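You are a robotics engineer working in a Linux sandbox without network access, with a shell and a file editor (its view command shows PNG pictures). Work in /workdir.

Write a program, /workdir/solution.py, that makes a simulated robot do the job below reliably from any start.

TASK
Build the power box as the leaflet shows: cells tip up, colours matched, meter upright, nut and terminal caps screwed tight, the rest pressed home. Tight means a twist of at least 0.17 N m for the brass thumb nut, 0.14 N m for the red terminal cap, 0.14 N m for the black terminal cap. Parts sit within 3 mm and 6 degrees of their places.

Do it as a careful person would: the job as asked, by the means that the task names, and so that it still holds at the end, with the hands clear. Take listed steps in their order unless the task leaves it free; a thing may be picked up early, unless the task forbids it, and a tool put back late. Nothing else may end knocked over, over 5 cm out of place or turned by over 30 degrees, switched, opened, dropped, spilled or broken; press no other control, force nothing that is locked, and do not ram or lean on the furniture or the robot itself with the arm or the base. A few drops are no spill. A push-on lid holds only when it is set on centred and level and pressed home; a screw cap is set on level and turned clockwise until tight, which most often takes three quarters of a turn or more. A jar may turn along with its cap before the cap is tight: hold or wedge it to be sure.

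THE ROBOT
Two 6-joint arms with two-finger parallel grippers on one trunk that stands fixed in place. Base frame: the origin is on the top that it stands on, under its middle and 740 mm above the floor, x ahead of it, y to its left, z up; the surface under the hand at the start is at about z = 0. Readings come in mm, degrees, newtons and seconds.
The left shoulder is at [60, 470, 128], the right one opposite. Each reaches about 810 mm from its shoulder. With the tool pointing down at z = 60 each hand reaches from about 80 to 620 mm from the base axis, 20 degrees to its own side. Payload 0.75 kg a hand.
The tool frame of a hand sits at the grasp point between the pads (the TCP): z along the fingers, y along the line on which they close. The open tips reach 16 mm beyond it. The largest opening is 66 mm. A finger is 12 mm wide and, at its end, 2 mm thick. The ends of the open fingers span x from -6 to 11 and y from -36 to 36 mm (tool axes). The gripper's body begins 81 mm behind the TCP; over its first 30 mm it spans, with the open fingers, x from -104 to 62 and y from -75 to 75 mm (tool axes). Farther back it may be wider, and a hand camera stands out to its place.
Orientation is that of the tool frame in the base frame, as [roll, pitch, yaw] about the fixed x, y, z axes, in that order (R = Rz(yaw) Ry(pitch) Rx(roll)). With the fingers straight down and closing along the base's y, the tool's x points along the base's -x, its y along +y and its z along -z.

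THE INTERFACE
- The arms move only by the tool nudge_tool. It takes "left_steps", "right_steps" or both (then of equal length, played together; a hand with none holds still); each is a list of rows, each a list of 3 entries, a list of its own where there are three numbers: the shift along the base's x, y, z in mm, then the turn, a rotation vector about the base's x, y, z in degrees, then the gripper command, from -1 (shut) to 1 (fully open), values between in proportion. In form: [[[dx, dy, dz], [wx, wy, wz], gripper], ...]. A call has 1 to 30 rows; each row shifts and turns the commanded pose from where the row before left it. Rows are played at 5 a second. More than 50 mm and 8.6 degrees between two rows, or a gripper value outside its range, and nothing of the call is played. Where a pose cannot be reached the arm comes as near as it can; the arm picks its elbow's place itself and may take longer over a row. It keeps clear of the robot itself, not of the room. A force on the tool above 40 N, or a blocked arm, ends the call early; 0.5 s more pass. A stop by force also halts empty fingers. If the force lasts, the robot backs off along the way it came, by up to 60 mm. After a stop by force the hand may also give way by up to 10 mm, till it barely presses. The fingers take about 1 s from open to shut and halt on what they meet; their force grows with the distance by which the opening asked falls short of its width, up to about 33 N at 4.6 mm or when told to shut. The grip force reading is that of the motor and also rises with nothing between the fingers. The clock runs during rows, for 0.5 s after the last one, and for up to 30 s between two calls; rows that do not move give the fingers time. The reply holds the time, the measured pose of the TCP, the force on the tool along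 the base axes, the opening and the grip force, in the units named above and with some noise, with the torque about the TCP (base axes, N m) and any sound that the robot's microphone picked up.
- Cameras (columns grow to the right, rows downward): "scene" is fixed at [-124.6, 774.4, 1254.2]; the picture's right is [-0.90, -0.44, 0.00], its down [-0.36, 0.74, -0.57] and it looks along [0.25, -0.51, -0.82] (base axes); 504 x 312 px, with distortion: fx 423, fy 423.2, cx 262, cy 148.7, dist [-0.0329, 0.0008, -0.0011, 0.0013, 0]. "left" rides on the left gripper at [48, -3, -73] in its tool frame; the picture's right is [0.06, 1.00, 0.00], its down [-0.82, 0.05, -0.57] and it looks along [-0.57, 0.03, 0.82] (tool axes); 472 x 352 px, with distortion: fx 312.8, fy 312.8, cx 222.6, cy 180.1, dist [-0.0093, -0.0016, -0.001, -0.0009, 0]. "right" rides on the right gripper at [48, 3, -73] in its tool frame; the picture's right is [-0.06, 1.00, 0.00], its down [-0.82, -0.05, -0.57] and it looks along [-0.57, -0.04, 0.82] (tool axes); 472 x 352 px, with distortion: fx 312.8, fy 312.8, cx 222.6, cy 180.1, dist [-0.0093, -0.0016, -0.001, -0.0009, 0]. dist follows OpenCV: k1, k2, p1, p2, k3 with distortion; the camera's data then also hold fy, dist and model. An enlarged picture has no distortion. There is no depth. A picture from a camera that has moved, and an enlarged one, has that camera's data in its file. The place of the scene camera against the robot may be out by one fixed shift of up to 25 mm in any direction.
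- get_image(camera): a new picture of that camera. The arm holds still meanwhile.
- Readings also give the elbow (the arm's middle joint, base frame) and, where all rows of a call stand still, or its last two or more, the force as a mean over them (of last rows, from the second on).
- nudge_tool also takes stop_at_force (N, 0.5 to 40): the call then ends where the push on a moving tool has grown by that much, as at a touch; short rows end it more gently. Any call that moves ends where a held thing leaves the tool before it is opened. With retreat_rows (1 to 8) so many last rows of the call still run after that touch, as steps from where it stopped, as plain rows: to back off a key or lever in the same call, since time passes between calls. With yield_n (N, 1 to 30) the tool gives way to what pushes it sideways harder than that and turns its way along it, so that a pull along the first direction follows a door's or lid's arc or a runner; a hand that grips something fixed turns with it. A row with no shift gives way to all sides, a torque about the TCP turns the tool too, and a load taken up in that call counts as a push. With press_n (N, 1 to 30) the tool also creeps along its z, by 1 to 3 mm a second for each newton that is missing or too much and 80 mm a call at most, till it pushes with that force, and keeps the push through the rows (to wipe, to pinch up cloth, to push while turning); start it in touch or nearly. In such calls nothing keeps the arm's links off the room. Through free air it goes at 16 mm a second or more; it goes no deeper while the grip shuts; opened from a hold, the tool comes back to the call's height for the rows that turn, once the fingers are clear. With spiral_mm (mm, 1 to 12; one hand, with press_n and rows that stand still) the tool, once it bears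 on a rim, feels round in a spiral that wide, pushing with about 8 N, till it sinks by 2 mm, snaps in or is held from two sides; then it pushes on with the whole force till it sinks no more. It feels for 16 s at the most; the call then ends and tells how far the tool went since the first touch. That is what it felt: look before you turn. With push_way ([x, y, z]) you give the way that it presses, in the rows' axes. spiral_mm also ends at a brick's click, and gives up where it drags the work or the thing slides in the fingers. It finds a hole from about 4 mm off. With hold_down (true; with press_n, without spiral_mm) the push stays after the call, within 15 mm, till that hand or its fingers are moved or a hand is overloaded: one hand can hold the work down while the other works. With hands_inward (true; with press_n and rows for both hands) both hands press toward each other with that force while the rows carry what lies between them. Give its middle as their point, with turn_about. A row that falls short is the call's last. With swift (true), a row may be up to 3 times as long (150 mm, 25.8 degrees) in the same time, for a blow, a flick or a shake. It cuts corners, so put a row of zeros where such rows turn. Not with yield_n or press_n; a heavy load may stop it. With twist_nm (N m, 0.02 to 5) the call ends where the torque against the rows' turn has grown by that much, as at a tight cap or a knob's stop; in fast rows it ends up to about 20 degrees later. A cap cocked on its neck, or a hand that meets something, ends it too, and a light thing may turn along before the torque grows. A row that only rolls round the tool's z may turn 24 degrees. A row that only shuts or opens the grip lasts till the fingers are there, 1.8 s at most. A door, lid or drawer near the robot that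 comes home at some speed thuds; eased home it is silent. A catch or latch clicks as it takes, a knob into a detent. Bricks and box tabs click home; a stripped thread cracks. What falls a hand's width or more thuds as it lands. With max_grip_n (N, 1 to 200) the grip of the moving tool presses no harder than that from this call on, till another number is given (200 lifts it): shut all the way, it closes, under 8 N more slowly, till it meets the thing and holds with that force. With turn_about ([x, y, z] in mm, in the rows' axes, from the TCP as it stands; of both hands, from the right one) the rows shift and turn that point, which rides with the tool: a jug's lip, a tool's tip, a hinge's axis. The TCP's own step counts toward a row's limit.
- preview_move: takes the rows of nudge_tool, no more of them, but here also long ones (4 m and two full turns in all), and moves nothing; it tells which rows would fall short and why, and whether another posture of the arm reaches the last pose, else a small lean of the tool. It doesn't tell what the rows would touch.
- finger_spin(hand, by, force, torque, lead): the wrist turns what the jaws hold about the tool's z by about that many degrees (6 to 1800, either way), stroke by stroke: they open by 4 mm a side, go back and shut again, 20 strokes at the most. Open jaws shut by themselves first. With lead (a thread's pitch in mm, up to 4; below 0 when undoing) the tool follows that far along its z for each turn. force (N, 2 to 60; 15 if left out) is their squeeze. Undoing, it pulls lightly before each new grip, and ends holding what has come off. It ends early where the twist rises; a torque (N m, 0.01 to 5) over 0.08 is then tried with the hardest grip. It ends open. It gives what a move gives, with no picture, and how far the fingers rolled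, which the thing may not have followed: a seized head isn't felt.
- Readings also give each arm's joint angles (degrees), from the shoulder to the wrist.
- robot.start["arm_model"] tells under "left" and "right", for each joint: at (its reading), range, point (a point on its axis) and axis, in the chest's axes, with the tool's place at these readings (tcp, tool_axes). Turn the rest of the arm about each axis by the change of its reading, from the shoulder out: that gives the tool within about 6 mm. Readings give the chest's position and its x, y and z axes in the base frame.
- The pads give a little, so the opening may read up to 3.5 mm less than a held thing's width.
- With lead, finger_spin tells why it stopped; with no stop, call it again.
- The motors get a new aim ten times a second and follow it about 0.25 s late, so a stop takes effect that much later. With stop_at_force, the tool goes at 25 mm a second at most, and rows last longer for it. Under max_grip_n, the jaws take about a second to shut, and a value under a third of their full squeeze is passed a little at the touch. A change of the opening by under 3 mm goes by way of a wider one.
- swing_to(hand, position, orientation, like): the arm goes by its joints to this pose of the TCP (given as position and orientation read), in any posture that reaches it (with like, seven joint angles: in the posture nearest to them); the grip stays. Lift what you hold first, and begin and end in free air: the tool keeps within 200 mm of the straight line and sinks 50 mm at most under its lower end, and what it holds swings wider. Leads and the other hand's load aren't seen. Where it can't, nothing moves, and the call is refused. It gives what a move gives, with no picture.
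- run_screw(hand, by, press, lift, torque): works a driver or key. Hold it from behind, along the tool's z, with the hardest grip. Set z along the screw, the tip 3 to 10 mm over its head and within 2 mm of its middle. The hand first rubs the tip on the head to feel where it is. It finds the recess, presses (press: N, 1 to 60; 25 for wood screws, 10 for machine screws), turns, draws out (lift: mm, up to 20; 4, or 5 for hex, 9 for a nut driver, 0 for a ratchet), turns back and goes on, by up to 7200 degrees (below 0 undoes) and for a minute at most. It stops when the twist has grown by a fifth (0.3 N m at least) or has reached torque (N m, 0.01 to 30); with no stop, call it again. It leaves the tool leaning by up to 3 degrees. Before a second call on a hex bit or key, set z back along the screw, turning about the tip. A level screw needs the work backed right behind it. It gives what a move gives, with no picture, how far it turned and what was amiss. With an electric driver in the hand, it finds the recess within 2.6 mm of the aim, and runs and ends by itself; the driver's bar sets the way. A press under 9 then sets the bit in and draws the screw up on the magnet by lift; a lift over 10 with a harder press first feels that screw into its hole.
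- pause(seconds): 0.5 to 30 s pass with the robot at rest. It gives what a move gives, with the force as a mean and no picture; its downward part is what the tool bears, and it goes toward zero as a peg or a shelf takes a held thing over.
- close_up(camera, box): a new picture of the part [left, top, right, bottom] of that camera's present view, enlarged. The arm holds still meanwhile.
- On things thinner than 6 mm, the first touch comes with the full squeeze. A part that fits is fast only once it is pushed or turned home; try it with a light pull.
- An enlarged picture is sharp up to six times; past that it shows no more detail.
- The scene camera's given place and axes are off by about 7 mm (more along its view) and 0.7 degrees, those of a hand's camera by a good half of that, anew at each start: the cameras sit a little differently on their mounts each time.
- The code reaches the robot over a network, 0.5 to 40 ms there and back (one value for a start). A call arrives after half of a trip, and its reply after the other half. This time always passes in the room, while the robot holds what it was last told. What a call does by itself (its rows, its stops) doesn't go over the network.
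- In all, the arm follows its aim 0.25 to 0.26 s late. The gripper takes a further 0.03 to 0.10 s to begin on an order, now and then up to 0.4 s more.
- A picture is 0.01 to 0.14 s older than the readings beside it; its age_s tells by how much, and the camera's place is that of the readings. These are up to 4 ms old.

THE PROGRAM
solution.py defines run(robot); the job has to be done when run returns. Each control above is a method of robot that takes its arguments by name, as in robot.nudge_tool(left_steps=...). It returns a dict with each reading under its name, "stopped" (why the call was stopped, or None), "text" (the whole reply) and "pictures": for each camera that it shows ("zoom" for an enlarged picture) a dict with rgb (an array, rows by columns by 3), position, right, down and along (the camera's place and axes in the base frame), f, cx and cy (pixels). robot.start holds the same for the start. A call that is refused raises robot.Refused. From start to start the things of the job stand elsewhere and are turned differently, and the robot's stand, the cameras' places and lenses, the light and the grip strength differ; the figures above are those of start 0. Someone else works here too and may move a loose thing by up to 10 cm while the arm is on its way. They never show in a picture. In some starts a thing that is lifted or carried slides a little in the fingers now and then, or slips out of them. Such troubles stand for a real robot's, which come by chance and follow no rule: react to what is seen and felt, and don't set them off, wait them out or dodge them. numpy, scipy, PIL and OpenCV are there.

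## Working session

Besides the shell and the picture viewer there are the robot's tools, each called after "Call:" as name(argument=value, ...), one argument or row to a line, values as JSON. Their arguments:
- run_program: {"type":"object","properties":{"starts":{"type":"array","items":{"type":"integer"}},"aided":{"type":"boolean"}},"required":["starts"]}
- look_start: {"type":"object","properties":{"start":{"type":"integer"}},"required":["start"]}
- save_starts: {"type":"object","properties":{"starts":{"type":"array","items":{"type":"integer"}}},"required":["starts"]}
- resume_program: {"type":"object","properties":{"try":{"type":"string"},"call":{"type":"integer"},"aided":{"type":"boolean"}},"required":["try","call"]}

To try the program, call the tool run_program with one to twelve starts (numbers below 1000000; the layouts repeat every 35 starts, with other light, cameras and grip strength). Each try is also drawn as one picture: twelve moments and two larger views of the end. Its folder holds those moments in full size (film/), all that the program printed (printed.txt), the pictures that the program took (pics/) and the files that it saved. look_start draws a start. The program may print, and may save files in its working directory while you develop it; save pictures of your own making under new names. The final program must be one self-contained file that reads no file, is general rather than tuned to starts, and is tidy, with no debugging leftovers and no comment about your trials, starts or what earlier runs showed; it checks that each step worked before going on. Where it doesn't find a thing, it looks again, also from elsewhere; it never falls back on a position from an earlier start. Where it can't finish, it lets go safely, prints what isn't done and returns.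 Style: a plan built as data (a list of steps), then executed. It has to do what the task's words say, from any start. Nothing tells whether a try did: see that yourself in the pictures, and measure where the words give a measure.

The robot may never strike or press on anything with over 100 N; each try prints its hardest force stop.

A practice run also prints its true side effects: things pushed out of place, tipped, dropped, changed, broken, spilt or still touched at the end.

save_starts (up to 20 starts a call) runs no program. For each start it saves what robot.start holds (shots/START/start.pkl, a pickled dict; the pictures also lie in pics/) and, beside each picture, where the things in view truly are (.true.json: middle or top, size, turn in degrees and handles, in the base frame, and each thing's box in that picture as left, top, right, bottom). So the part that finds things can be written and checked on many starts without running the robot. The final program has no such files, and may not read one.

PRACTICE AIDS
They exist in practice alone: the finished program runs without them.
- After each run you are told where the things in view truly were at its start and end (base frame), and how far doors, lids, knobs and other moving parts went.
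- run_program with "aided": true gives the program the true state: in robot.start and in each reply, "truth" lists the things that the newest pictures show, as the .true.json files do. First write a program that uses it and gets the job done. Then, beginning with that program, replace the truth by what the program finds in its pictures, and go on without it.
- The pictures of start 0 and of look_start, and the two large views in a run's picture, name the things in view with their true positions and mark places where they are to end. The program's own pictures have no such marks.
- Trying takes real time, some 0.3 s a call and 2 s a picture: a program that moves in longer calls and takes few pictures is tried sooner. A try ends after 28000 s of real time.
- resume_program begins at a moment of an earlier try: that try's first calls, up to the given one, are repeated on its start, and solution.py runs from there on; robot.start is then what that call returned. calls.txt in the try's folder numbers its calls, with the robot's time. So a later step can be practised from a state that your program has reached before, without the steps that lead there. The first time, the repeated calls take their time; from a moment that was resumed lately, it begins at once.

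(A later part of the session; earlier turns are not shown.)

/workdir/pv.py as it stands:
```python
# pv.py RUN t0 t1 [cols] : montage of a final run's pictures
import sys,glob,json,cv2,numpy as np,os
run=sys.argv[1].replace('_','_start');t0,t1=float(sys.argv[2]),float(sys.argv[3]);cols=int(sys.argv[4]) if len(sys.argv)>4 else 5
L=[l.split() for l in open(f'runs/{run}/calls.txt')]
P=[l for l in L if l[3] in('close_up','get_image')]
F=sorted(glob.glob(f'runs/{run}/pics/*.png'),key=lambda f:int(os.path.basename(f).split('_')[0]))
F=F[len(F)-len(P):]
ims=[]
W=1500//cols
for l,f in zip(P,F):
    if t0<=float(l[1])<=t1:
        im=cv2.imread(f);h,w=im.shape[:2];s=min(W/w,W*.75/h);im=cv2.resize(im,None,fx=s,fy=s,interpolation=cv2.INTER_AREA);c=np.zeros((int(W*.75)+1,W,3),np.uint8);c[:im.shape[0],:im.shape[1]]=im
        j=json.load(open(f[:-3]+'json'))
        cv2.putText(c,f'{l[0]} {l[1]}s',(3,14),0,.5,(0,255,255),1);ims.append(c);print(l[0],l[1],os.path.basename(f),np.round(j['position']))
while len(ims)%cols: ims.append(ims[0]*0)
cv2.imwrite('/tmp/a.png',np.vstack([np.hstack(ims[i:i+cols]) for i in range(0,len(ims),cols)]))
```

```bash
cd /workdir && awk '$2>480 && $2<600' runs/048_start401/calls.txt | awk '{printf "%s:%s:%s ", $1,$2,substr($4,1,3)}'; echo; ./py pv.py 048_401 480 575 6
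```

```text
458:481.8:nud 459:481.8:clo 460:482.1:clo 461:482.5:clo 462:484.1:nud 463:484.1:clo 464:484.4:clo 465:484.6:clo 466:485.1:clo 467:486.1:clo 468:487.6:nud 469:487.7:clo 470:487.9:clo 471:488.4:clo 472:488.8:clo 473:488.8:clo 474:489.1:clo 475:489.1:clo 476:489.2:clo 477:490.8:nud 478:490.8:clo 479:491.2:clo 480:491.6:clo 481:491.6:clo 482:491.7:clo 483:492.1:clo 484:492.3:clo 485:492.5:clo 486:492.6:clo 487:492.9:clo 488:495.1:nud 489:495.1:clo 490:495.6:clo 491:496.3:clo 492:497.1:clo 493:497.3:clo 494:497.5:clo 495:498.0:clo 496:499.9:nud 497:499.9:clo 498:500.2:clo 499:500.7:clo 500:500.8:clo 501:500.8:clo 502:500.9:clo 503:501.4:clo 504:503.4:nud 505:503.4:clo 506:506.2:nud 507:506.2:clo 508:506.5:clo 509:506.8:clo 510:506.8:clo 511:510.1:nud 512:514.1:nud 513:514.1:clo 514:514.4:clo 515:515.0:clo 516:515.6:clo 517:516.5:clo 518:517.2:clo 519:518.9:clo 520:519.3:clo 521:519.4:clo 522:519.5:clo 523:520.2:clo 524:520.2:clo 525:522.7:nud 526:522.7:clo 527:523.0:clo 528:523.5:clo 529:524.1:clo 530:525.9:nud 531:525.9:clo 532:526.2:clo 533:527.2:clo 534:527.7:clo 535:528.8:clo 536:529.4:clo 537:529.5:clo 538:529.6:clo 539:533.0:nud 540:535.6:nud 541:535.6:clo 542:538.4:nud 543:538.4:clo 544:538.7:clo 545:539.0:clo 546:539.9:clo 547:540.1:clo 548:540.1:clo 549:540.4:clo 550:540.4:clo 551:540.7:clo 552:540.7:clo 553:540.8:clo 554:547.0:nud 555:547.0:clo 556:547.1:clo 557:552.6:nud 558:557.8:nud 559:557.8:clo 560:558.0:clo 561:559.0:clo 562:559.0:clo 563:559.2:clo 564:561.0:nud 565:561.1:clo 566:561.3:clo 567:562.0:clo 568:567.3:nud 569:569.7:nud 570:569.7:clo 571:570.0:clo 572:573.4:nud 573:573.4:clo 574:573.9:clo 575:574.5:clo 576:575.4:clo 577:575.4:clo 578:575.6:clo 579:575.9:clo 580:576.4:clo 581:579.6:nud 582:579.6:clo 583:583.0:nud 584:583.0:clo 585:583.3:clo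 586:584.1:clo 587:584.4:clo 588:588.0:nud 589:591.0:nud 590:591.0:clo 591:591.2:clo 592:591.7:clo 593:592.3:clo 594:592.8:clo 595:595.7:nud 596:595.7:clo 597:596.0:clo 598:596.5:clo 599:597.2:clo 600:597.3:clo 
459 481.8 501_zoom.png [ 314. -238.  383.]
460 482.1 502_zoom.png [ 314. -238.  383.]
461 482.5 503_zoom.png [ 314. -238.  383.]
463 484.1 506_zoom.png [ 304. -264.  452.]
464 484.4 507_zoom.png [ 304. -264.  452.]
465 484.6 508_zoom.png [ 303. -264.  452.]
466 485.1 509_zoom.png [ 303. -265.  452.]
467 486.1 510_zoom.png [ 303. -265.  453.]
469 487.7 512_zoom.png [ 244. -225.  452.]
470 487.9 513_zoom.png [ 244. -225.  452.]
471 488.4 514_zoom.png [ 244. -225.  452.]
472 488.8 515_zoom.png [ 244. -225.  452.]
473 488.8 516_zoom.png [ 244. -225.  452.]
474 489.1 517_zoom.png [ 244. -225.  452.]
475 489.1 518_zoom.png [ 244. -225.  452.]
476 489.2 519_zoom.png [ 244. -226.  452.]
478 490.8 521_zoom.png [ 258. -129.  451.]
479 491.2 522_zoom.png [ 258. -129.  451.]
480 491.6 523_zoom.png [ 258. -129.  451.]
481 491.6 524_zoom.png [ 258. -129.  451.]
482 491.7 525_zoom.png [ 258. -129.  451.]
483 492.1 526_zoom.png [ 259. -129.  451.]
484 492.3 527_zoom.png [ 259. -129.  451.]
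485 492.5 528_zoom.png [ 259. -129.  451.]
486 492.6 529_zoom.png [ 259. -129.  451.]
487 492.9 530_zoom.png [ 259. -129.  451.]
489 495.1 532_zoom.png [ 352. -152.  479.]
490 495.6 533_zoom.png [ 352. -152.  479.]
491 496.3 534_zoom.png [ 352. -152.  479.]
492 497.1 535_zoom.png [ 352. -152.  479.]
493 497.3 536_zoom.png [ 352. -152.  479.]
494 497.5 537_zoom.png [ 352. -152.  479.]
495 498.0 538_zoom.png [ 352. -152.  479.]
497 499.9 540_zoom.png [ 365. -264.  478.]
498 500.2 541_zoom.png [ 365. -264.  478.]
499 500.7 542_zoom.png [ 365. -264.  478.]
500 500.8 543_zoom.png [ 365. -264.  478.]
501 500.8 544_zoom.png [ 365. -264.  478.]
502 500.9 545_zoom.png [ 365. -264.  478.]
503 501.4 546_zoom.png [ 365. -264.  478.]
505 503.4 548_zoom.png [ 410. -433.  463.]
507 506.2 550_zoom.png [ 364. -106.  449.]
508 506.5 551_zoom.png [ 363. -106.  449.]
509 506.8 552_zoom.png [ 363. -106.  449.]
510 506.8 553_zoom.png [ 363. -106.  449.]
513 514.1 557_zoom.png [323. 208. 463.]
514 514.4 558_zoom.png [323. 208. 463.]
515 515.0 559_zoom.png [323. 208. 463.]
516 515.6 560_zoom.png [323. 208. 463.]
517 516.5 561_zoom.png [323. 208. 464.]
518 517.2 562_zoom.png [323. 208. 464.]
519 518.9 563_zoom.png [323. 208. 464.]
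520 519.3 564_zoom.png [323. 208. 464.]
521 519.4 565_zoom.png [323. 208. 464.]
522 519.5 566_zoom.png [323. 208. 464.]
523 520.2 567_zoom.png [323. 208. 464.]
524 520.2 568_zoom.png [323. 208. 464.]
526 522.7 570_zoom.png [364. 263. 477.]
527 523.0 571_zoom.png [364. 263. 478.]
528 523.5 572_zoom.png [364. 263. 478.]
529 524.1 573_zoom.png [364. 263. 478.]
531 525.9 575_zoom.png [489. 314. 463.]
532 526.2 576_zoom.png [489. 314. 463.]
533 527.2 577_zoom.png [489. 314. 463.]
534 527.7 578_zoom.png [489. 314. 463.]
535 528.8 579_zoom.png [489. 314. 463.]
536 529.4 580_zoom.png [489. 314. 463.]
537 529.5 581_zoom.png [489. 314. 463.]
538 529.6 582_zoom.png [489. 314. 463.]
541 535.6 585_zoom.png [ 322. -504.  450.]
543 538.4 588_zoom.png [ 348. -203.  450.]
544 538.7 589_zoom.png [ 348. -203.  450.]
545 539.0 590_zoom.png [ 348. -203.  450.]
546 539.9 591_zoom.png [ 348. -203.  450.]
547 540.1 592_zoom.png [ 348. -203.  450.]
548 540.1 593_zoom.png [ 348. -203.  450.]
549 540.4 594_zoom.png [ 348. -203.  450.]
550 540.4 595_zoom.png [ 348. -203.  450.]
551 540.7 596_zoom.png [ 348. -203.  450.]
552 540.7 597_zoom.png [ 348. -203.  450.]
553 540.8 598_zoom.png [ 348. -203.  450.]
555 547.0 600_zoom.png [ 206. -162.  388.]
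556 547.1 601_zoom.png [ 206. -162.  388.]
559 557.8 604_zoom.png [224. 149. 465.]
560 558.0 605_zoom.png [224. 149. 465.]
561 559.0 606_zoom.png [224. 149. 465.]
562 559.0 607_zoom.png [224. 149. 465.]
563 559.2 608_zoom.png [224. 149. 465.]
565 561.1 610_zoom.png [314. 215. 478.]
566 561.3 611_zoom.png [314. 215. 478.]
567 562.0 612_zoom.png [314. 215. 478.]
570 569.7 616_zoom.png [ 326. -465.  474.]
571 570.0 617_zoom.png [ 325. -465.  475.]
573 573.4 619_zoom.png [ 352. -153.  476.]
574 573.9 620_zoom.png [ 352. -153.  476.]
575 574.5 621_zoom.png [ 352. -152.  476.]
```

```bash
cd /workdir && awk '$2>415 && $2<483' runs/048_start401/calls.txt | awk '{printf "%s:%s:%s ", $1,$2,substr($4,1,3)}'; echo; ./py pv.py 048_401 425 482 5
```

```text
392:415.7:nud 393:416.4:nud 394:416.4:clo 395:416.7:clo 396:417.6:nud 397:419.2:nud 398:419.2:clo 399:419.3:clo 400:424.4:nud 401:424.5:clo 402:425.3:nud 403:426.6:nud 404:426.6:clo 405:427.8:nud 406:434.4:nud 407:436.1:nud 408:436.2:clo 409:437.3:nud 410:437.4:clo 411:437.4:clo 412:438.3:nud 413:439.8:nud 414:439.8:clo 415:440.1:clo 416:440.9:nud 417:441.8:nud 418:442.5:nud 419:443.3:nud 420:444.0:nud 421:445.4:nud 422:446.3:nud 423:447.2:nud 424:448.2:nud 425:449.1:nud 426:450.0:nud 427:450.8:nud 428:450.8:clo 429:451.1:clo 430:452.1:nud 431:453.6:nud 432:453.6:clo 433:453.7:clo 434:457.0:nud 435:459.6:nud 436:459.6:clo 437:460.4:nud 438:461.8:nud 439:462.5:nud 440:463.5:nud 441:464.2:nud 442:464.2:clo 443:465.9:nud 444:469.1:nud 445:469.1:clo 446:469.1:clo 447:470.2:nud 448:471.3:nud 449:471.4:clo 450:471.9:clo 451:472.7:nud 452:473.4:nud 453:474.1:nud 454:475.5:nud 455:476.9:nud 456:478.3:nud 457:479.6:nud 458:481.8:nud 459:481.8:clo 460:482.1:clo 461:482.5:clo 
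404 426.6 444_zoom.png [208. 292. 126.]
408 436.2 449_zoom.png [320.   6. 246.]
410 437.4 451_zoom.png [323.   8. 223.]
411 437.4 452_zoom.png [323.   8. 223.]
414 439.8 455_zoom.png [320.   7. 175.]
415 440.1 456_zoom.png [320.   7. 175.]
428 450.8 469_zoom.png [318.   7. 153.]
429 451.1 470_zoom.png [318.   7. 153.]
432 453.6 473_zoom.png [311.  17. 200.]
433 453.7 474_zoom.png [311.  17. 200.]
436 459.6 478_zoom.png [ 234. -271.  139.]
442 464.2 484_zoom.png [ 236. -268.  100.]
445 469.1 487_zoom.png [ 335. -116.  220.]
446 469.1 488_zoom.png [ 335. -116.  220.]
449 471.4 491_zoom.png [ 334. -117.  202.]
450 471.9 492_zoom.png [ 334. -117.  202.]
459 481.8 501_zoom.png [ 314. -238.  383.]
```

View /tmp/a.png

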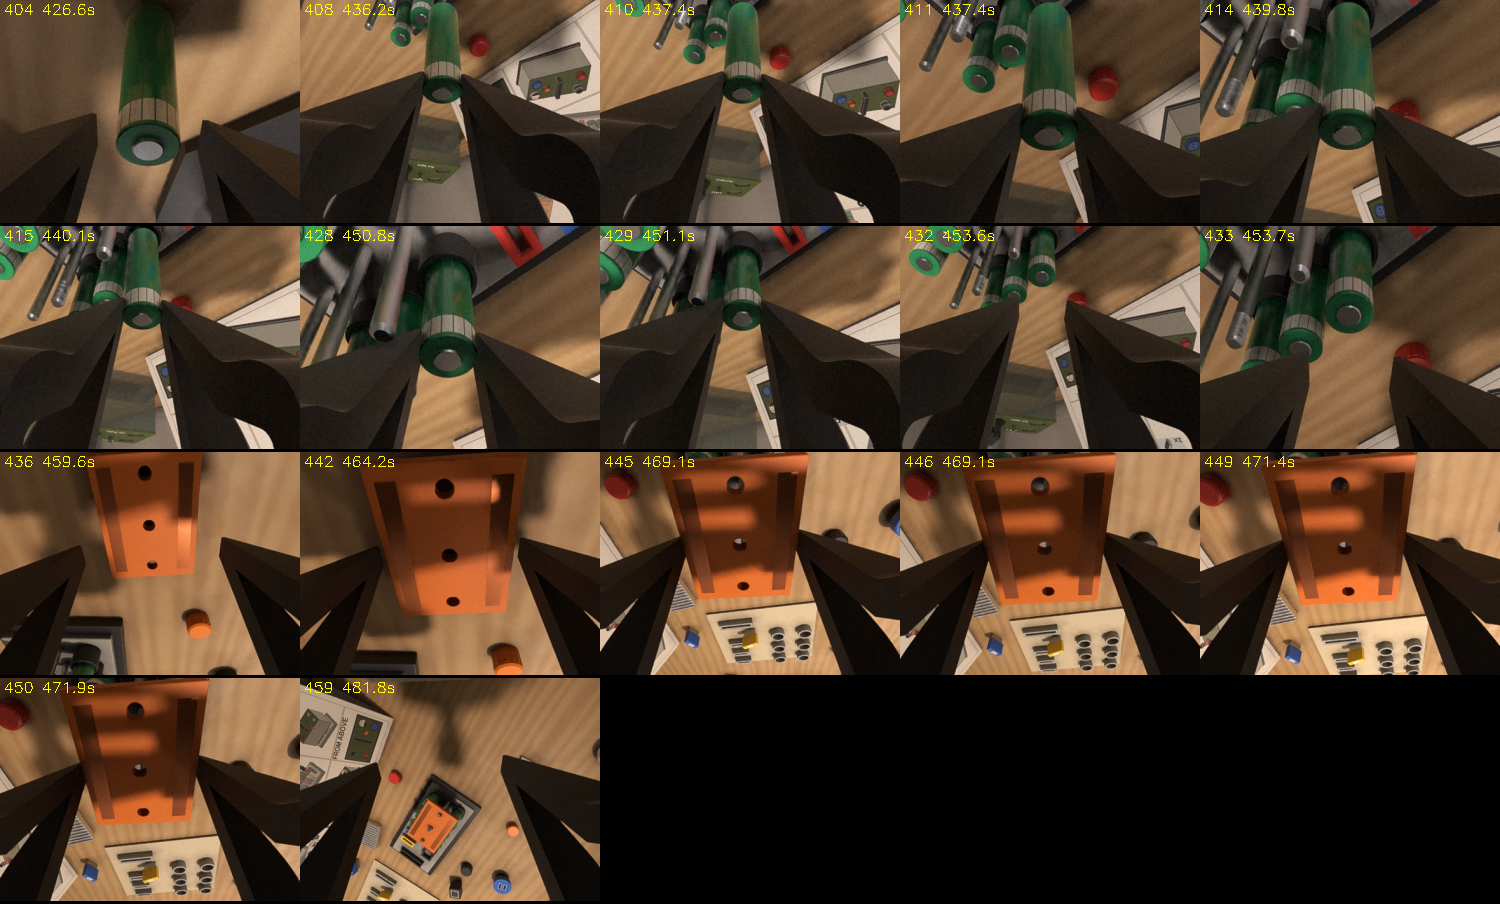

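```bash
cd /workdir && cat src/e_arm.py
```

```text
# ---------------------------------------------------------------- one arm with its gripper and camera

ROW_SHIFT, ROW_TURN = 46.0, 8.2
PARKED = np.array([0.0, -12, 95, -15, 90, 90])           # the left arm out of the way, its camera facing the work
LAG = np.array([0.14, 0.22, 0.37, 0.17, 0.17, 0.17])     # a moving joint without load stops this short of its aim
STICK = np.array([0.18, 0.15, 0.2, 0.22, 0.3, 0.27])     # a joint at rest needs its aim this much farther away
SCATTER = np.array([0.1, 0.12, 0.14, 0.12, 0.15, 0.17])  # and lands this far from where it should
STIFFNESS = np.array([43, 200, 227, 78, 37, 10.4])       # N m for each radian that a joint is off its aim


class Failed(Exception):
    """A step did not work this time."""


class Amiss(Failed):
    """A part has been seen to sit badly."""


class Lost(Failed):
    """A thing is no longer where it was known to be."""

    def __init__(self, thing, how):
        super().__init__(f"the {thing.kind.name} {how}")
        self.thing = thing


TROUBLES = (Failed, ArithmeticError, LookupError, ValueError, cv2.error)  # the others come of pictures that make no sense


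class Arm:
    """Poses are true ones: errors holds what corrects the joint readings, the tool and the camera's mount."""

    def __init__(self, robot, hand, heard):
        self.robot, self.hand, self.side = robot, hand, 1 if hand == "left" else -1
        self.errors, self.gains, self.grip = np.zeros(18), np.ones(3), WIDEST
        self.held, self.hold, self.bite, self.heard = None, None, 0.0, heard
        self.home, self.parked, self.wall = PARKED * [self.side, 1, 1, self.side, 1, self.side], False, 100.0
        self.note(robot.start)
        self.aim, self.axis = self.q.copy(), self.order(self.q)[:3, 2]
        self.lens = View(robot.start["pictures"][hand])
        self.given_mount, self.bias = inv(fk(hand, self.q)) @ self.lens.read, np.eye(4)
        self.lens.reading, self.lens.opening = self.q, WIDEST
        self.adopt(self.lens)

    def note(self, reply):
        reading = {key[len(self.hand) + 1:]: value for key, value in reply.items() if key.startswith(self.hand + "_")}
        self.reply, self.opening = reply, reading["opening"]
        self.force, self.torque = np.array(reading["force"]), np.array(reading["torque"])
        self.stopped = reply.get("stopped") or "out of reach" * ("hand out of reach" in reply.get("text", ""))
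        R = Rotation.from_euler("xyz", reading["orientation"], degrees=True).as_matrix()
        self.q = self.refined(np.delete(reading["joint angles"], 2) * SENSE[self.hand], pose(R, reading["position"]))

    def refined(self, q, read_tool):
        """The joint angles behind a reading of the tool's pose, which is finer than their own."""
        finer = ik(self.hand, read_tool)
        return finer if np.abs(finer - q).max() < 6 else q

    def tool_at(self, q, errors=None):
        errors = self.errors if errors is None else errors
        return fk(self.hand, q + errors[:6]) @ nudge(errors[6:12])

    def mount(self, errors=None):
        return nudge((self.errors if errors is None else errors)[12:]) @ self.given_mount

    def joints_for(self, T):
        return ik(self.hand, T @ inv(nudge(self.errors[6:12]))) - self.errors[:6]

    def outward(self, point):
        """The axis about which the tool leans away from the shoulder."""
        return np.cross(unit((point - SHOULDER[self.hand]) * [1, 1, 0]), EZ)

    def leeway(self, q):
        """Degrees that are left to the nearest end of a joint's range, or till the upper arm backs into a wall."""
        backing = self.side * UPPER_ARM * np.sin(np.radians(q[..., :2])).prod(-1)
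        return np.minimum(np.minimum(q - JOINT_LOW, JOINT_HIGH - q).min(-1), (self.wall - backing - 46) / 4)

    @property
    def tool(self):
        return self.tool_at(self.q)

    @property
    def load(self):
        """Shape and pose in the tool frame of what the hand holds."""
        return self.held and (self.held.shape, self.hold)

    @property
    def command(self):
        return float(np.clip(self.grip / WIDEST * 2 - 1, -1, 1))

    def sag(self, q):
        """How far the arm's weight turns each joint from what it is told."""
        elbow, wrist, tool = links(self.hand, q)
        elbow, wrist, hand = (np.array([elbow, wrist, wrist + 80 * tool[:3, 2]]) - SHOULDER[self.hand]) @ rz(q[0])[:, 0]
        return np.array([0, (4 * hand + 3 * elbow + wrist) / 2550, (hand - elbow) / 800, 0, (hand - wrist) / 800, 0])

    def lag(self, q):
        """How far short of its aim friction stops each joint; at the shoulder it grows with the load."""
        return LAG + 0.55 * self.sag(q) * np.eye(6)[1]

    def bearing(self):
        """The force with which the tool bears down, after a move downward."""
        lever = links(self.hand, self.q)[1] - SHOULDER[self.hand]
        return -(np.cross(lever, self.force) + self.torque) @ rz(self.q[0])[:, 1] / norm(lever[:2]) - 3.2

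    def order(self, aim):
        """The pose to ask for so that the joints aim at these angles."""
        return fk(self.hand, aim - self.sag(aim))

    def ask(self, control, **arguments):
        """Calls the robot and notes what its microphone picked up."""
        try:
            reply = getattr(self.robot, control)(**arguments)
        except self.robot.Refused as refusal:
            raise Failed(f"the robot refused a call: {refusal}") from refusal
        for line in reply["text"].splitlines():
            self.heard += re.findall("snap|pop|thud|crack", line) if line.startswith("heard: ") else []
        return reply

    def call(self, control, **arguments):
        self.note(self.ask(control, **arguments))
        if self.stopped:
            self.aim = self.q + self.sag(self.q) * bool(self.reply["stopped"])
            self.axis = self.order(self.aim)[:3, 2]
        TRACE(self, control, arguments)  #DBG
        if self.held and (self.opening < self.bite - 5 or "left the tool" in self.stopped):
            self.held.T = self.tool @ self.hold
            thing, self.held = self.held, None
            raise Lost(thing, "slipped out of the fingers")

    def send(self, aims=(), rest=0, **limits):
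        """Plays joint aims as rows and tells whether they all ran."""
        rows, command = [], self.command
        for aim in aims:
            step, turn = gap(self.order(self.aim), self.order(aim))
            count = int(max(norm(step) / 49.5, norm(turn) / 8.5)) + 1
            rows += [[(step / count).tolist(), (turn / count).tolist(), command]] * count
            self.aim, self.axis = np.array(aim), rot(turn) @ self.axis
        rows += [[[0, 0, 0], [0, 0, 0], command]] * rest
        for first in range(0, len(rows), 30):
            self.call("nudge_tool", **{self.hand + "_steps": rows[first:first + 30]}, **limits)
            if self.stopped:
                return False
        return True

    def anchor(self, before):
        """After a move in free air, the joints' friction tells where their aims must lie."""
        went, lag, lead = self.q - before, self.lag(self.q), self.aim - self.q
        likely = np.where(np.abs(went) > 0.2, lag * np.sign(went), np.clip(lead, -lag - STICK, lag + STICK))
        self.aim = self.q + likely + 0.65 * np.clip(lead - likely, -1.2, 1.2)
        self.axis = unit(6 * self.axis + self.order(self.aim)[:3, 2])

    def timetable(self, stations, pace=1.0):
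        """One joint aim for each row on the way through the stations, easing off and in."""
        dense = np.vstack([self.q] + [np.linspace(a, b, int(np.abs(b - a).max() / 3) + 2)[1:]
                                      for a, b in zip([self.q, *stations], stations)])
        tools = [fk(self.hand, q) for q in dense]
        rows = np.cumsum([0] + [max(norm(step) / ROW_SHIFT, norm(turn) / ROW_TURN, 1e-6) / pace
                                for step, turn in map(gap, tools, tools[1:])])
        count = int(rows[-1] + 2.05) if rows[-1] > 0.4 else 1
        speeds = np.minimum.reduce([np.ones(count), 0.6 + np.arange(count), 0.35 + 0.65 * np.arange(count)[::-1]])
        marks = np.cumsum(speeds) / speeds.sum() * rows[-1]
        return np.column_stack([np.interp(marks, rows, column) for column in dense.T])

    def follow(self, stations, pace=1.0, rest=0):
        """Goes through joint positions in free air."""
        aims = self.timetable(stations, pace)
        before = aims[-3].copy() if len(aims) > 2 else self.q
        aims += [self.lag(q) for q in aims] * np.clip(np.diff(aims, axis=0, prepend=[self.q]) / 0.15, -1, 1)
        if not self.send(aims, rest):
            raise Failed(f"the {self.hand} arm was stopped: {self.stopped}")
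        self.anchor(before)

    def line(self, T, start=None):
        """Joint positions along the straight way to a tool pose."""
        start = self.tool if start is None else start
        count = int(norm(T[:3, 3] - start[:3, 3]) / 15) + 1
        return [self.joints_for(blend(start, T, (i + 1) / count)) for i in range(count)]

    def miss(self, q, T, point):
        """Shift and turn from the tool at q to the pose T, for a point of the tool; and their slopes by joint."""
        here = self.tool_at(q)
        slopes = [change_between(here, self.tool_at(q + 0.01 * way), point) * 100 for way in np.eye(6)]
        return change_between(here, T, point), np.column_stack(slopes)

    def settle(self, T, across=0.8, up=1.5, turn=1.2, point=(0, 0, 0), sinking=False, tries=8):
        """Servos onto a pose, each time with the joints that promise most, and keeps over what it comes to bear on.
        Sinking leaves height to the shoulder."""
        allowed = np.array([across, across, up, turn, turn, turn])
        joints = (0, 2, 3, 4, 5) if sinking else range(6)
        for _ in range(tries):
            if self.bearing() > 10:
                T = shift(z=max(0.0, 1 - change_between(self.tool, T, point)[2])) @ T
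            miss, slopes = self.miss(self.q, T, point)
            if sinking:
                along = slopes[:, 1] / slopes[2, 1]
                miss, slopes = miss - along * miss[2], slopes - np.outer(along * [1, 1, 0, 1, 1, 1], slopes[2])
            LOG("   settle", miss)  #DBG
            miss, slopes = miss / allowed, slopes / allowed[:, None]
            if norm(miss[:2]) < 1 and np.abs(miss).max() < 1:
                return True
            choices = []
            for some in (list(c) for count in range(1, 7) for c in itertools.combinations(joints, count)):
                step = np.zeros(6)
                step[some] = np.linalg.lstsq(slopes[:, some], miss, rcond=None)[0]
                step = np.sign(step) * np.clip(np.abs(step), STICK, 6)
                choices.append((norm(miss - slopes @ step) ** 2 + np.sum((slopes * SCATTER)[:, some] ** 2), step))
            step, before = min(choices, key=lambda choice: choice[0])[1], self.q
            ahead = np.maximum(np.abs(step) + self.lag(before), (self.aim - before) * np.sign(step) + 0.1)
            if not self.send([before + np.sign(step) * ahead]):
                raise Failed(f"the {self.hand} arm was stopped: {self.stopped}")
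            self.anchor(before)
        return False

    def strain(self, q, force, point):
        """How far the aims must lie beyond q for a point of the tool to exert a force."""
        slopes = self.miss(q, np.eye(4), point)[1][:3]
        strain = np.degrees(np.degrees(force @ slopes) / 1000 / STIFFNESS)
        return strain + np.clip(strain, -self.lag(q), self.lag(q))

    def push(self, force, point, T=None, rows=2):
        """Presses down with a point of the tool, where it is or on the way to a pose."""
        q = self.q if T is None else self.joints_for(T)
        return self.send(np.linspace(self.aim, q + self.strain(q, -EZ * force, point), rows + 1)[1:])

    def roll(self, degrees, pace=23.0, **limits):
        """Turns the last joint alone, clockwise as the hand looks, and tells whether it got all the way."""
        count = int(abs(degrees) / pace) + 1
        self.aim = self.aim + np.eye(6)[5] * degrees
        row = [[0, 0, 0], (self.axis * degrees / count).tolist(), self.command]
        self.call("nudge_tool", **{self.hand + "_steps": [row] * count}, **limits)
        return not self.stopped

    def sink(self, distance):
        """Lowers the tool by the shoulder alone, so that no other joint breaks loose; tells whether it met nothing."""
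        level, rate = self.tool[2, 3] - distance, self.miss(self.q, self.tool, np.zeros(3))[1][2, 1]
        for extra in (0, 1, 3):
            way = np.eye(6)[1] * ((self.lag(self.q)[1] - extra / rate) * np.sign(distance) - distance / rate)
            self.send(np.linspace(self.q, self.q + way, int(abs(distance) / 5) + 3)[1:])
            left = self.tool[2, 3] - level
            LOG("   sink", distance, "left", left, "bearing", self.bearing())  #DBG
            if left * np.sign(distance) < 1.2 or self.bearing() > 3.5:
                return left < 1.2
            distance = left
        return False

    def release(self, slack):
        self.held = None
        self.open(min(self.opening + 1 + slack, WIDEST))

    def open(self, width):
        self.grip = width
        self.send(rest=1)

    def look(self, point=None, span=None):
        """A picture of the whole view, or of span mm around a point."""
        size = self.lens.size
        half, centre = size / 2, size / 2
        if point is not None:
            self.lens.camera = self.tool @ self.mount()
            half = half * np.clip(span * self.lens.scale(point) / size[1], 1 / 6, 1)
            centre = np.clip(self.lens.project(point), half, size - half)
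        frame = np.round(np.concatenate([centre - half, centre + half])).astype(int).tolist()
        view = View(self.ask("close_up", camera=self.hand, box=frame)["pictures"]["zoom"])
        view.arm, view.reading, view.opening = self, self.q, self.opening
        self.q = self.adopt(view).q
        KEEP(self, view)  #DBG
        return view

    def adopt(self, view):
        """Gives one of this arm's pictures its joint angles, its true camera pose and its finger mask."""
        view.q = self.refined(view.reading, self.bias @ view.read @ inv(self.given_mount))
        view.camera, view.hidden = self.mount(), np.zeros_like(view.hidden)
        for hull in Jaws(view.opening).hulls():
            outline = cv2.convexHull(np.round(view.project(hull)).astype(np.int32))
            cv2.fillConvexPoly(view.hidden, outline, 1)
            cv2.polylines(view.hidden, [outline], True, 1, int(5 + view.f / 150))
        view.camera = self.tool_at(view.q) @ self.mount()
        return view

    def gazes(self, point, distances, slants):
        """Joint positions, high over the table, at which the camera looks at a point; and the camera's poses."""
        mount, tools = self.mount(), []
        for turn, slant, roll in itertools.product(range(-75, 76, 25), slants, range(-90, 91, 45)):
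            R = rz(heading(point - SHOULDER[self.hand]) + turn) @ ry(35 - slant) @ DOWN
            R = rot(R @ mount[:3, 2] * roll) @ R
            tools += [pose(R, point - R @ (mount[:3, 2] * distance + mount[:3, 3])) for distance in distances]
        tools = np.array(tools)
        q = self.joints_for(tools)
        x, y, z = np.moveaxis(tools[:, :3, :3] @ np.vstack([BODY_CORNERS, TIP_CORNERS]).T + tools[:, :3, 3:], 1, 0)
        free = (z > np.where(x > 430, 290, 190)) & (np.hypot(x, y) > 120) & (np.abs(y) < 540) & (x > 0) & (x < 540)
        safe = free.all(1) & (self.leeway(q) > 3) & (trunk_room(tools) > 25) & (q[:, 1] > -18) & (tools[:, 2, 2] < -0.5)
        return q[safe], tools[safe] @ mount
```

```bash
cd /workdir && cat src/j_find.py src/g_kinds.py
```

```text
# ---------------------------------------------------------------- finding things in pictures

def among(*colours):
    """A table that tells of each paint whether it is one of these."""
    return np.isin(np.arange(UNSEEN + 1), [PAINTS.index(colour) for colour in colours])


def paint_credits():
    """By paint expected (last row: just outside a thing) and paint seen: the credit won and the credit at stake."""
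    won, stake = np.eye(UNSEEN + 2, UNSEEN + 1), np.ones((UNSEEN + 2, UNSEEN + 1))
    for expected, seen, credit in ((GREEN, OLIVE, 0.9), (BLACK, WHITE, 0.6), (WHITE, BLACK, 0.4), (WHITE, CARD, 0.5),
                                   (RED, ORANGE, 0.3), (ORANGE, RED, 0.3), (ORANGE, YELLOW, 0.3), (YELLOW, ORANGE, 0.4),
                                   (BLUE, BLACK, 0.6), (GREEN, BLACK, 0.4), (OLIVE, BLACK, 0.4), (CARD, WOOD, 0.3),
                                   (GREEN, CARD, 0.4)):
        won[PAINTS.index(expected), PAINTS.index(seen)] = credit
    stake[:PAINTS.index(BLACK), PAINTS.index(WHITE)] = 0.3  # glints and lettering
    stake[-1] = 0.6 * ~GROUND
    won[UNSEEN], stake[UNSEEN] = 0.5 * among(*NEUTRAL), 0.5  # bare metal
    stake[:, UNSEEN] = 0
    return won, stake


GROUND = among(WOOD, CARD)
SHADES = {GREY: (), BLACK: (BLUE,), None: (), OLIVE: (OLIVE, GREEN), ORANGE: (ORANGE, RED)}
CREDIT, STAKE = paint_credits()
MIRROR_CREDIT = CREDIT + 0.5 * np.outer([*among(WHITE), 0], among(WOOD))  # polished faces show the table
SMOKE_CREDIT = CREDIT + 0.9 * np.outer([*among(CARD), 0], among(*NEUTRAL))  # and smoked ones what lies behind them
FACE = square(0, 32, 0.5)
Patch = namedtuple("Patch", "colours pixel area cut")
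Match = namedtuple("Match", "T score share")


def white_balance(views):
    """The gains that give the table top, which fills most of the views, its own colour."""
    rgb = np.concatenate([view.smooth[::5, ::5][view.hidden[::5, ::5] == 0] for view in views])
    light, hue = tone(rgb)[:, 0], tone(rgb)[:, 1:]
    wood = (hue > [0.12, 0.26]).all(1) & (light > 4)
    for width in (0.12, 0.07):
        wood = (norm(hue - np.median(hue[wood], 0)) < width) & (light > 4)
    return WOOD / np.median(rgb[wood & (light >= np.percentile(light[wood], 40))], 0)


def grown(mask, pixels):
    return cv2.dilate(mask.astype(np.uint8), cv2.getStructuringElement(cv2.MORPH_ELLIPSE, (2 * pixels + 1,) * 2)) > 0


class Chart:
    """A view sorted by paint, from which the things that are known get struck."""

    def __init__(self, view, known=()):
        self.view, self.eye = view, view.camera[:3, 3]
        self.paints = np.where(view.hidden, UNSEEN, paint(view.smooth * view.arm.gains)).astype(np.uint8)
        self.fringe = grown(np.pad(view.hidden[1:-1, 1:-1], 1, constant_values=1), 3)
        for shape, T in known:
            self.strike(shape, T)

    def at(self, pixels):
        return cv2.remap(self.paints, pixels.astype(np.float32), None, cv2.INTER_NEAREST, borderValue=UNSEEN)

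    def strike(self, shape, T):
        """Blanks a thing out; of one so large that a part may lie on it, only the paints that may be its own."""
        corners = self.view.project(apply(T, shape.corners))
        (left, top), (right, bottom) = np.clip([corners.min(0) - 9, corners.max(0) + 9], 0, self.view.size).astype(int)
        part = self.paints[top:bottom, left:right]
        if not part.size:
            return
        rays = self.view.rays(np.dstack(np.meshgrid(range(left, right, 2), range(top, bottom, 2))) + 0.5)
        depth, hit, _ = shape.cast(apply(inv(T), self.eye), rays.reshape(-1, 3) @ T[:3, :3])
        for colour in {prism.colour for prism in shape.prisms} - {CARD}:
            covered = np.isfinite(depth) & np.array([prism.colour == colour for prism in shape.prisms])[hit]
            covered = cv2.resize(covered.reshape(rays.shape[:2]).astype(np.uint8), part.shape[::-1])
            own = among(*NEUTRAL, *SHADES.get(colour, PAINTS) if shape.radius > 45 else PAINTS)
            part[grown(covered, int(1.5 + 2 * self.view.scale(T[:3, 3]))) & own[part]] = UNSEEN

    def patches(self, colours):
        """Each patch of these colours: its middle pixel, its area in square mm, and whether the view cuts it."""
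        mask = cv2.erode(among(*colours)[self.paints].astype(np.uint8), np.ones((2, 2)))
        bridge = int(1 + 3 * self.view.scale(self.view.on_level(self.view.size / 2, 20)))
        v, u = np.nonzero(mask)
        owner = cv2.connectedComponents(grown(mask, bridge).astype(np.uint8))[1][v, u] - 1
        counts = np.bincount(owner)
        middles = np.column_stack([np.bincount(owner, u), np.bincount(owner, v)]) / counts[:, None] - 0.5
        return [Patch(colours, pixel, count / self.view.scale(self.view.on_level(pixel, 20)) ** 2, cut > 0.03 * count)
                for pixel, count, cut in zip(middles, counts, np.bincount(owner, self.fringe[v, u]))]

    def match(self, shape, T, reach, patch=None):
        """Slides a body by up to reach mm to where its paints agree best, after laying its marks on a patch.
        Gives the pose, the agreement from 0 to 1, and the share of the body that is in view."""
        view, middle = self.view, apply(T, shape.middle)
        scale, centre = view.scale(middle), view.project(middle)
        stride = max(1.0, shape.radius * scale / 17)
        half, slack = int(1.2 * shape.radius * scale / stride) + 5, int(reach * scale / stride) + 1
        if not np.all(np.abs(centre - view.size / 2) < view.size / 2 + half * stride / 2):
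            return Match(T, 0.0, 0.0)
        grid = square(centre, half, stride)
        depth, colour, _ = render([(shape, T)], self.eye, view.rays(grid.reshape(-1, 2)))
        inside, expected = np.isfinite(depth).reshape(grid.shape[:2]), paint(colour).reshape(grid.shape[:2])
        expected[grown(inside, 5) & ~grown(inside, 1)] = UNSEEN + 1
        marked = among(*patch.colours)[np.minimum(expected, UNSEEN)] if patch else inside
        if not marked.any():
            return Match(T, 0.0, 0.0)
        centre = centre + patch.pixel - grid[marked].mean(0) if patch else centre
        counted = expected != UNSEEN
        seen = np.lib.stride_tricks.sliding_window_view(self.at(square(centre, half + slack, stride)), inside.shape)
        pairs = expected[counted].astype(np.intp) * (UNSEEN + 1) + seen[:, :, counted]
        credit = MIRROR_CREDIT if shape is CHARGER else SMOKE_CREDIT if shape is HOOD and T[2, 2] < 0.5 else CREDIT
        scores = credit.take(pairs).sum(-1) / (STAKE.take(pairs).sum(-1) + 0.1 * inside.sum())
        row, column = np.unravel_index(scores.argmax(), scores.shape)
        place = view.on_level(centre + (np.array([column, row]) - slack) * stride, middle[2])
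        return Match(shift(*(place - middle)) @ T, 1.1 * scores.max(), np.mean(seen[row, column][inside] != UNSEEN))


def guesses(charts, kind, patch, floors):
    """The poses of a part whose paints best explain a patch of the first chart, each with what speaks against it beforehand."""
    matches = []
    for (rank, R), floor in itertools.product(enumerate(kind.rests), floors):
        place = charts[0].view.on_level(patch.pixel, apply(kind.resting(R, 0, 0, floor), kind.shape.middle)[2])
        doubt = 0.03 * rank + 0.02 * floors.index(floor) * (len(charts) == 1)
        for yaw in range(0, kind.period if abs(R[2, 2]) > 0.5 else 360, 10 if kind.shape.radius > 45 else 15):
            match = charts[0].match(kind.shape, kind.resting(rz(yaw) @ R, *place[:2], floor), kind.shape.radius / 5, patch)
            score = np.mean([match.score] + [chart.match(kind.shape, match.T, 4).score for chart in charts[1:]])
            matches.append(((rank, floor, yaw // 60), (score - 2 * doubt, doubt, match.T)))
    best, rivals = dict(sorted(matches, key=lambda entry: entry[1][0])), Counter()
    for (rank, _, _), (score, doubt, T) in sorted(best.items(), key=lambda entry: -entry[1][0]):
        yield score - 0.05 * rivals[rank] - 0.005 * sum(rivals.values()), doubt, kind, T
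        rivals[rank] += 1


def green_band(chart, T):
    """How much green a chart shows in the place of a cell's white band: all of it, if the cell points the other way."""
    side = heading(apply(inv(T), chart.eye))
    band = np.array([[rz(side + turn) @ [9, 0, z] for turn in range(-50, 51, 10)] for z in (56, 58.5, 61)])
    return among(GREEN, OLIVE)[chart.at(chart.view.project(apply(T, band)))].mean()


def examine(charts, kind, T, others, reach=4.0, uneven=False):
    """Fits a part of this kind near a pose and scores how well its paints and edges agree.
    Seen from several sides, it may also lie askew or at another height."""
    views, shape, matches = [chart.view for chart in charts], kind.shape, []
    tilt = 3 if uneven or np.abs(T[2, :3]).max() < 0.996 else 1
    trials = [(slid(views[0], shape, T, far, others)[0], spread((8 + reach, 8 + reach, 0.7 * tilt), (tilt, tilt, 12)), 0.0)
              for far in np.arange(reach, 0, -5)]
    if len(views) > 1:
        ray = views[0].camera[:3, 3] - apply(T, shape.middle)
        start = max((shift(*ray * rise / ray[2]) @ trials[0][0] for rise in range(-12, 25, 4)), key=lambda raised: sum(
            chart.match(shape, raised, 2).score + slid(chart.view, shape, raised, 3, others)[1] for chart in charts[1:]))
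        trials += [(moved(start, shape.middle, np.array([0, 0, 0, *lean, 0])), spread(15, 15), 0.04)
                   for lean in ((0, 0), (18, 0), (-18, 0), (0, 18), (0, -18))]
    for start, prior, doubt in trials:
        found = fit(views, shape, T, prior, others, reaches=(14, 10, 6, 3) if doubt else (10, 6, 3), start=start, pitch=5)
        if kind.dial and found.score > 0.2:
            found = fit(views, shape, dialled(views[0], kind, found.T), prior, others, reaches=(5, 3), pitch=5)
        edges = found.score if len(views) == 1 else np.mean(
            [fit([view], shape, found.T, spread(0.5, 0.3), others, reaches=(5, 3), pitch=5).score for view in views])
        paints, share = np.mean([chart.match(shape, found.T, 0)[1:] for chart in charts], 0)
        if shape is NUT and found.T[2, 3] > 80:
            edges, share = min(1.5 * edges, 1.0), min(2.5 * share, 1.0)  # brass takes on the colour of the plate under it
        if shape is CELL and found.T[2, 2] < 0.7:
            doubt += 0.3 * np.mean([green_band(chart, found.T) for chart in charts])
        DBG.setdefault("alt", []).append((kind.name, found.T, paints, edges, share))  #DBG
        sunk = max(0.0, -4 - apply(found.T, shape.creases(10)[:, :3])[:, 2].min())
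        matches.append(Match(found.T, 0.4 * paints + 0.6 * edges - doubt - sunk / 60, share))
    return max(matches, key=lambda match: match.score)


def fine_print(rgb):
    """The small detail of a picture of a face, which outlasts shadows and glare."""
    tones = tone(cv2.GaussianBlur(rgb, (0, 0), 1.4))
    return np.clip((tones - cv2.GaussianBlur(tones, (0, 0), 4)) * np.float32([1, 2, 1]), -0.3, 0.3) * (norm(FACE) < 14.5)[..., None]


@functools.lru_cache
def dial_marks(kind):
    """The points of a dial's face, the turns that it may have, and its fine print after each."""
    face = np.dstack([FACE, np.full(FACE.shape[:2], kind.shape.high[2])]).reshape(-1, 3)
    marks = fine_print(kind.dial.colours[kind.dial.cast(1e4 * EZ, face - 1e4 * EZ)[1].reshape(FACE.shape[:2])])
    turns = [rz(turn - kind.period / 2) for turn in range(0, kind.period, 2)]
    return face, turns, np.array([sample(marks, 2 * (FACE[3:-3, 3:-3] @ R[:2, :2] - FACE[0, 0])) for R in turns])


def dialled(view, kind, T):
    """The pose of a round part, turned till the marks on its face lie where the view shows them."""
    face, turns, marks = dial_marks(kind)
    pixels = view.project(apply(T, face))
    seen = fine_print(sample(view.smooth, pixels.reshape(FACE.shape))) * view.shows(pixels).reshape(*FACE.shape[:2], 1)
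    windows = np.lib.stride_tricks.sliding_window_view(seen, marks.shape[1:]).reshape(-1, marks[0].size)
    return T @ pose(turns[(windows @ marks.reshape(len(marks), -1).T).max(0).argmax()])


def identify(bench, charts, kinds, patch, others):
    """The part and pose that best explain a patch of the first chart; None if there is none."""
    floors = bench.floors(charts[0].view, patch.pixel)
    options = sorted((guess for kind in kinds for guess in guesses(charts, kind, patch, [*kind.perches, *floors])),
                     key=lambda guess: -guess[0])
    things = []
    for score, doubt, kind, T in options[:min(6 * len(kinds), 11)]:
        if score > max(0.3, options[0][0] - 0.33):
            found = examine(charts, kind, T, others, uneven=bench.uneven(T[:3, 3]))
            things.append(Thing(kind, found.T, found.score * (0.45 + 0.55 * found.share) - doubt))
    return max(things, key=lambda thing: thing.score, default=None)


def leads(chart, kinds):
    """The patches that lie on the table and could be parts of these kinds, each with the kinds that suit it."""
    found = []
    for colours in sorted({colours for kind in kinds for colours in kind.marks}, key=lambda colours: (BLACK in colours, -len(colours))):
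        for patch in chart.patches(colours):
            place = chart.view.on_level(patch.pixel, 20)
            suited = [kind for kind in kinds if colours in kind.marks and 0.06 < patch.area / kind.shape.radius ** 2 < 3.5
                      and (patch.area > 6000 if kind.shape.radius > 100 else not patch.cut)]
            around = chart.at(square(patch.pixel, 6, (20 + patch.area ** 0.5) * chart.view.scale(place) / 6))
            foreign = np.sum(~GROUND[around] & (around != UNSEEN))
            if suited and foreign < max(3 * GROUND[around].sum(), 0.2 * around.size) and norm(TABLE - place).min() < 150:
                found.append((patch, suited))
    return found


def clash(a, b):
    """Whether two things claim the same place."""
    margin = 4 if a.kind in SMALL and b.kind in SMALL else 20 * (a.kind is b.kind)
    return any(p.shape.distance(apply(inv(p.T), [q.middle]))[0] < margin for p, q in ((a, b), (b, a))
               if (p.shape is TRAY) == (q.shape is TRAY))


def spot_base(chart):
    """The base, told by its row of red, blue and yellow sockets; None where it does not show."""
    reds, blues, yellows = ([chart.view.on_level(patch.pixel, 34) for patch in chart.patches([colour]) if 60 < patch.area < 1800]
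                            for colour in (RED, BLUE, YELLOW))
    matches = [chart.match(BASE, pose(rz(heading(yellow - red) + turn), blue) @ shift(-27, 27, -34), 10)
               for red, blue, yellow in itertools.product(reds, blues, yellows)
               if 28 < norm(yellow - red) < 58 and norm((red + yellow) / 2 - blue) < 10 for turn in range(-20, 21, 5)]
    best = max((m for m in matches if m.score > 0.6 and m.share > 0.4), key=lambda m: m.score, default=None)
    return best and best.T


# ---------------------------------------------------------------- how the parts can be held and laid down

Grip = namedtuple("Grip", "axis width point cost")
Grasps = namedtuple("Grasps", "poses widths costs")

ROUND = 15
UPRIGHT, OVERTURNED, ON_FACE, ON_SIDE = np.eye(3), ry(180), ry(90), rx(90)


class Kind:
    """A sort of part. Patches of the colours in marks give it away, and it looks the same after a turn by period.
    It may be found upright or as in falls, also raised to its perches. A dial is its shape with the marks on its face."""

    def __init__(self, name, shape, marks, period=360, grips=(), falls=(), perches=(), dial=None):
        self.name, self.shape, self.marks, self.period, self.grips = name, shape, marks, period, grips
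        self.rests, self.perches = [UPRIGHT, *falls], perches
        self.stands = [R for R in self.rests if R is not OVERTURNED and not (R is UPRIGHT and shape is CHARGER)]
        self.round, self.dial = shape.prisms[0].round, dial

    def shaky(self, R):
        """Tells whether the part may tip from its blade, or roll off, when it is laid down so."""
        return self.shape.prisms[1].a < 2 if R is UPRIGHT else self.round

    def resting(self, R, x, y, floor=0.0):
        """The pose with the part's middle over a place and its lowest point on the floor."""
        middle = R @ self.shape.middle
        return pose(R, (x - middle[0], y - middle[1], floor - (self.shape.corners @ R[2]).min()))

    def grasps(self):
        """Tool poses in the part's frame, in families whose members differ by the part's symmetry."""
        poses, widths, costs = [], [], []
        for grip in self.grips:
            first = -EZ if abs(grip.axis[2]) < 0.5 else EX
            turns = range(0, self.period, 15) if self.round else (0,)
            sides = (1,) if self.round or (self.period < 360 and abs(grip.axis[2]) < 0.5) else (1, -1)
            for turn, side, lean, (bite, extra) in itertools.product(turns, sides, (-4, 4, *range(0, 360, 9)),
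                                                                     ((5, 0), (2, 3), (-0.5, 7))):
                y, z = grip.axis * side, rot(grip.axis * lean) @ first
                shallow = self.round and bite * norm(z[:2]) + 5 * abs(z[2]) < 4.2
                if shallow or (self.shape is HOOD and z[2] > -0.4):
                    continue
                poses.append(pose(rz(turn)) @ pose(np.column_stack([np.cross(y, z), y, z]), grip.point) @ shift(-PAD[0], 0, bite - TIP))
                widths.append(grip.width)
                costs.append(grip.cost + extra)
        spins = np.array([pose(rz(a)) for a in range(0, 360, self.period)])
        return Grasps(spins @ np.array(poses)[:, None], np.array(widths), np.array(costs))


def across(axis, width, *heights, cost=0.0):
    """Grips on the part's axis at some heights, the best first."""
    return [Grip(axis, width, EZ * z, cost + rank) for rank, z in enumerate(heights)]


NEUTRAL = (BLACK, WHITE)
KINDS = {kind.name: kind for kind in (
    Kind("base", BASE, []),
    Kind("tray", TRAY, [(CARD,)]),
    Kind("hood", HOOD, [(OLIVE,)], 360, across(EX, 12, 127)),
    Kind("cell", CELL, [(GREEN, OLIVE)], ROUND, across(EY, 18, 51, 56, 60), falls=[ON_FACE]),
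    Kind("plate", PLATE, [(ORANGE,)], 180, across(EY, 60, 6.5), perches=[10]),
    Kind("nut", NUT, [(YELLOW,)], ROUND, across(EY, 25, 10.5), falls=[ON_FACE, OVERTURNED]),
    Kind("wider nut", WIDER_NUT, [(YELLOW,)], ROUND),
    *[Kind(f"{name} fuse", fuse_shape(colour), [(colour,)], 180,
           across(EX, 9, 23, 27) + across(EY, 29, 23, 27, cost=1) + across(EZ, 33, 16.5, cost=5),
           falls=[ON_FACE, ON_SIDE, OVERTURNED]) for name, (_, colour) in FUSE_PLACES.items()],
    Kind("relay", RELAY, [NEUTRAL, (BLACK,)], 90, across(EY, 25, 24, 29), falls=[ON_FACE, OVERTURNED]),
    Kind("charger", CHARGER, [(GREEN, OLIVE), NEUTRAL], 180,
         [Grip(EX, 16, np.array([0, y, 42]), abs(y) / 10) for y in (0, -14, 14)]
         + [Grip(EZ, 55, np.array([0, y, 27.5]), abs(y) / 10) for y in (0, -14, 14)],
         falls=[ON_FACE, ON_SIDE, OVERTURNED]),
    Kind("knob", KNOB, [(ORANGE,)], ROUND, across(EY, 22, 10.5), falls=[ON_FACE]),
    Kind("outlet", OUTLET, [(BLUE,)], 180, across(EY, 36, 21), falls=[ON_FACE, OVERTURNED], dial=OUTLET),
    Kind("meter", METER, [NEUTRAL], 360, across(EY, 36, 21), falls=[ON_FACE, OVERTURNED], dial=DIAL),
    Kind("red cap", cap_shape(RED), [(RED,)], ROUND, across(EY, 24, 10), falls=[ON_FACE]),
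    Kind("black cap", cap_shape(BLACK), [NEUTRAL, (BLACK,)], ROUND, across(EY, 24, 10), falls=[ON_FACE]))}
FALLEN_HOOD = Kind("hood", HOOD, [(CARD,), (CARD, OLIVE, *NEUTRAL)], 360, across(EX, 12, 129))
FALLEN_HOOD.rests = [ON_SIDE, ON_SIDE.T]


class Thing:
    """One part. Once it is built in, its pose is relative to what carries it. Plain means that its pose is beyond doubt."""

    def __init__(self, kind, T, score=1.0):
        self.kind, self.shape, self.own, self.carrier, self.score, self.plain = kind, kind.shape, T, None, score, False

    @property
    def T(self):
        return self.own if self.carrier is None else self.carrier.T @ self.own

    @T.setter
    def T(self, T):
        if self.carrier is None:
            self.own = T
        else:
            self.carrier.T = T @ inv(self.own)

    @property
    def middle(self):
        return apply(self.T, self.shape.middle)
```

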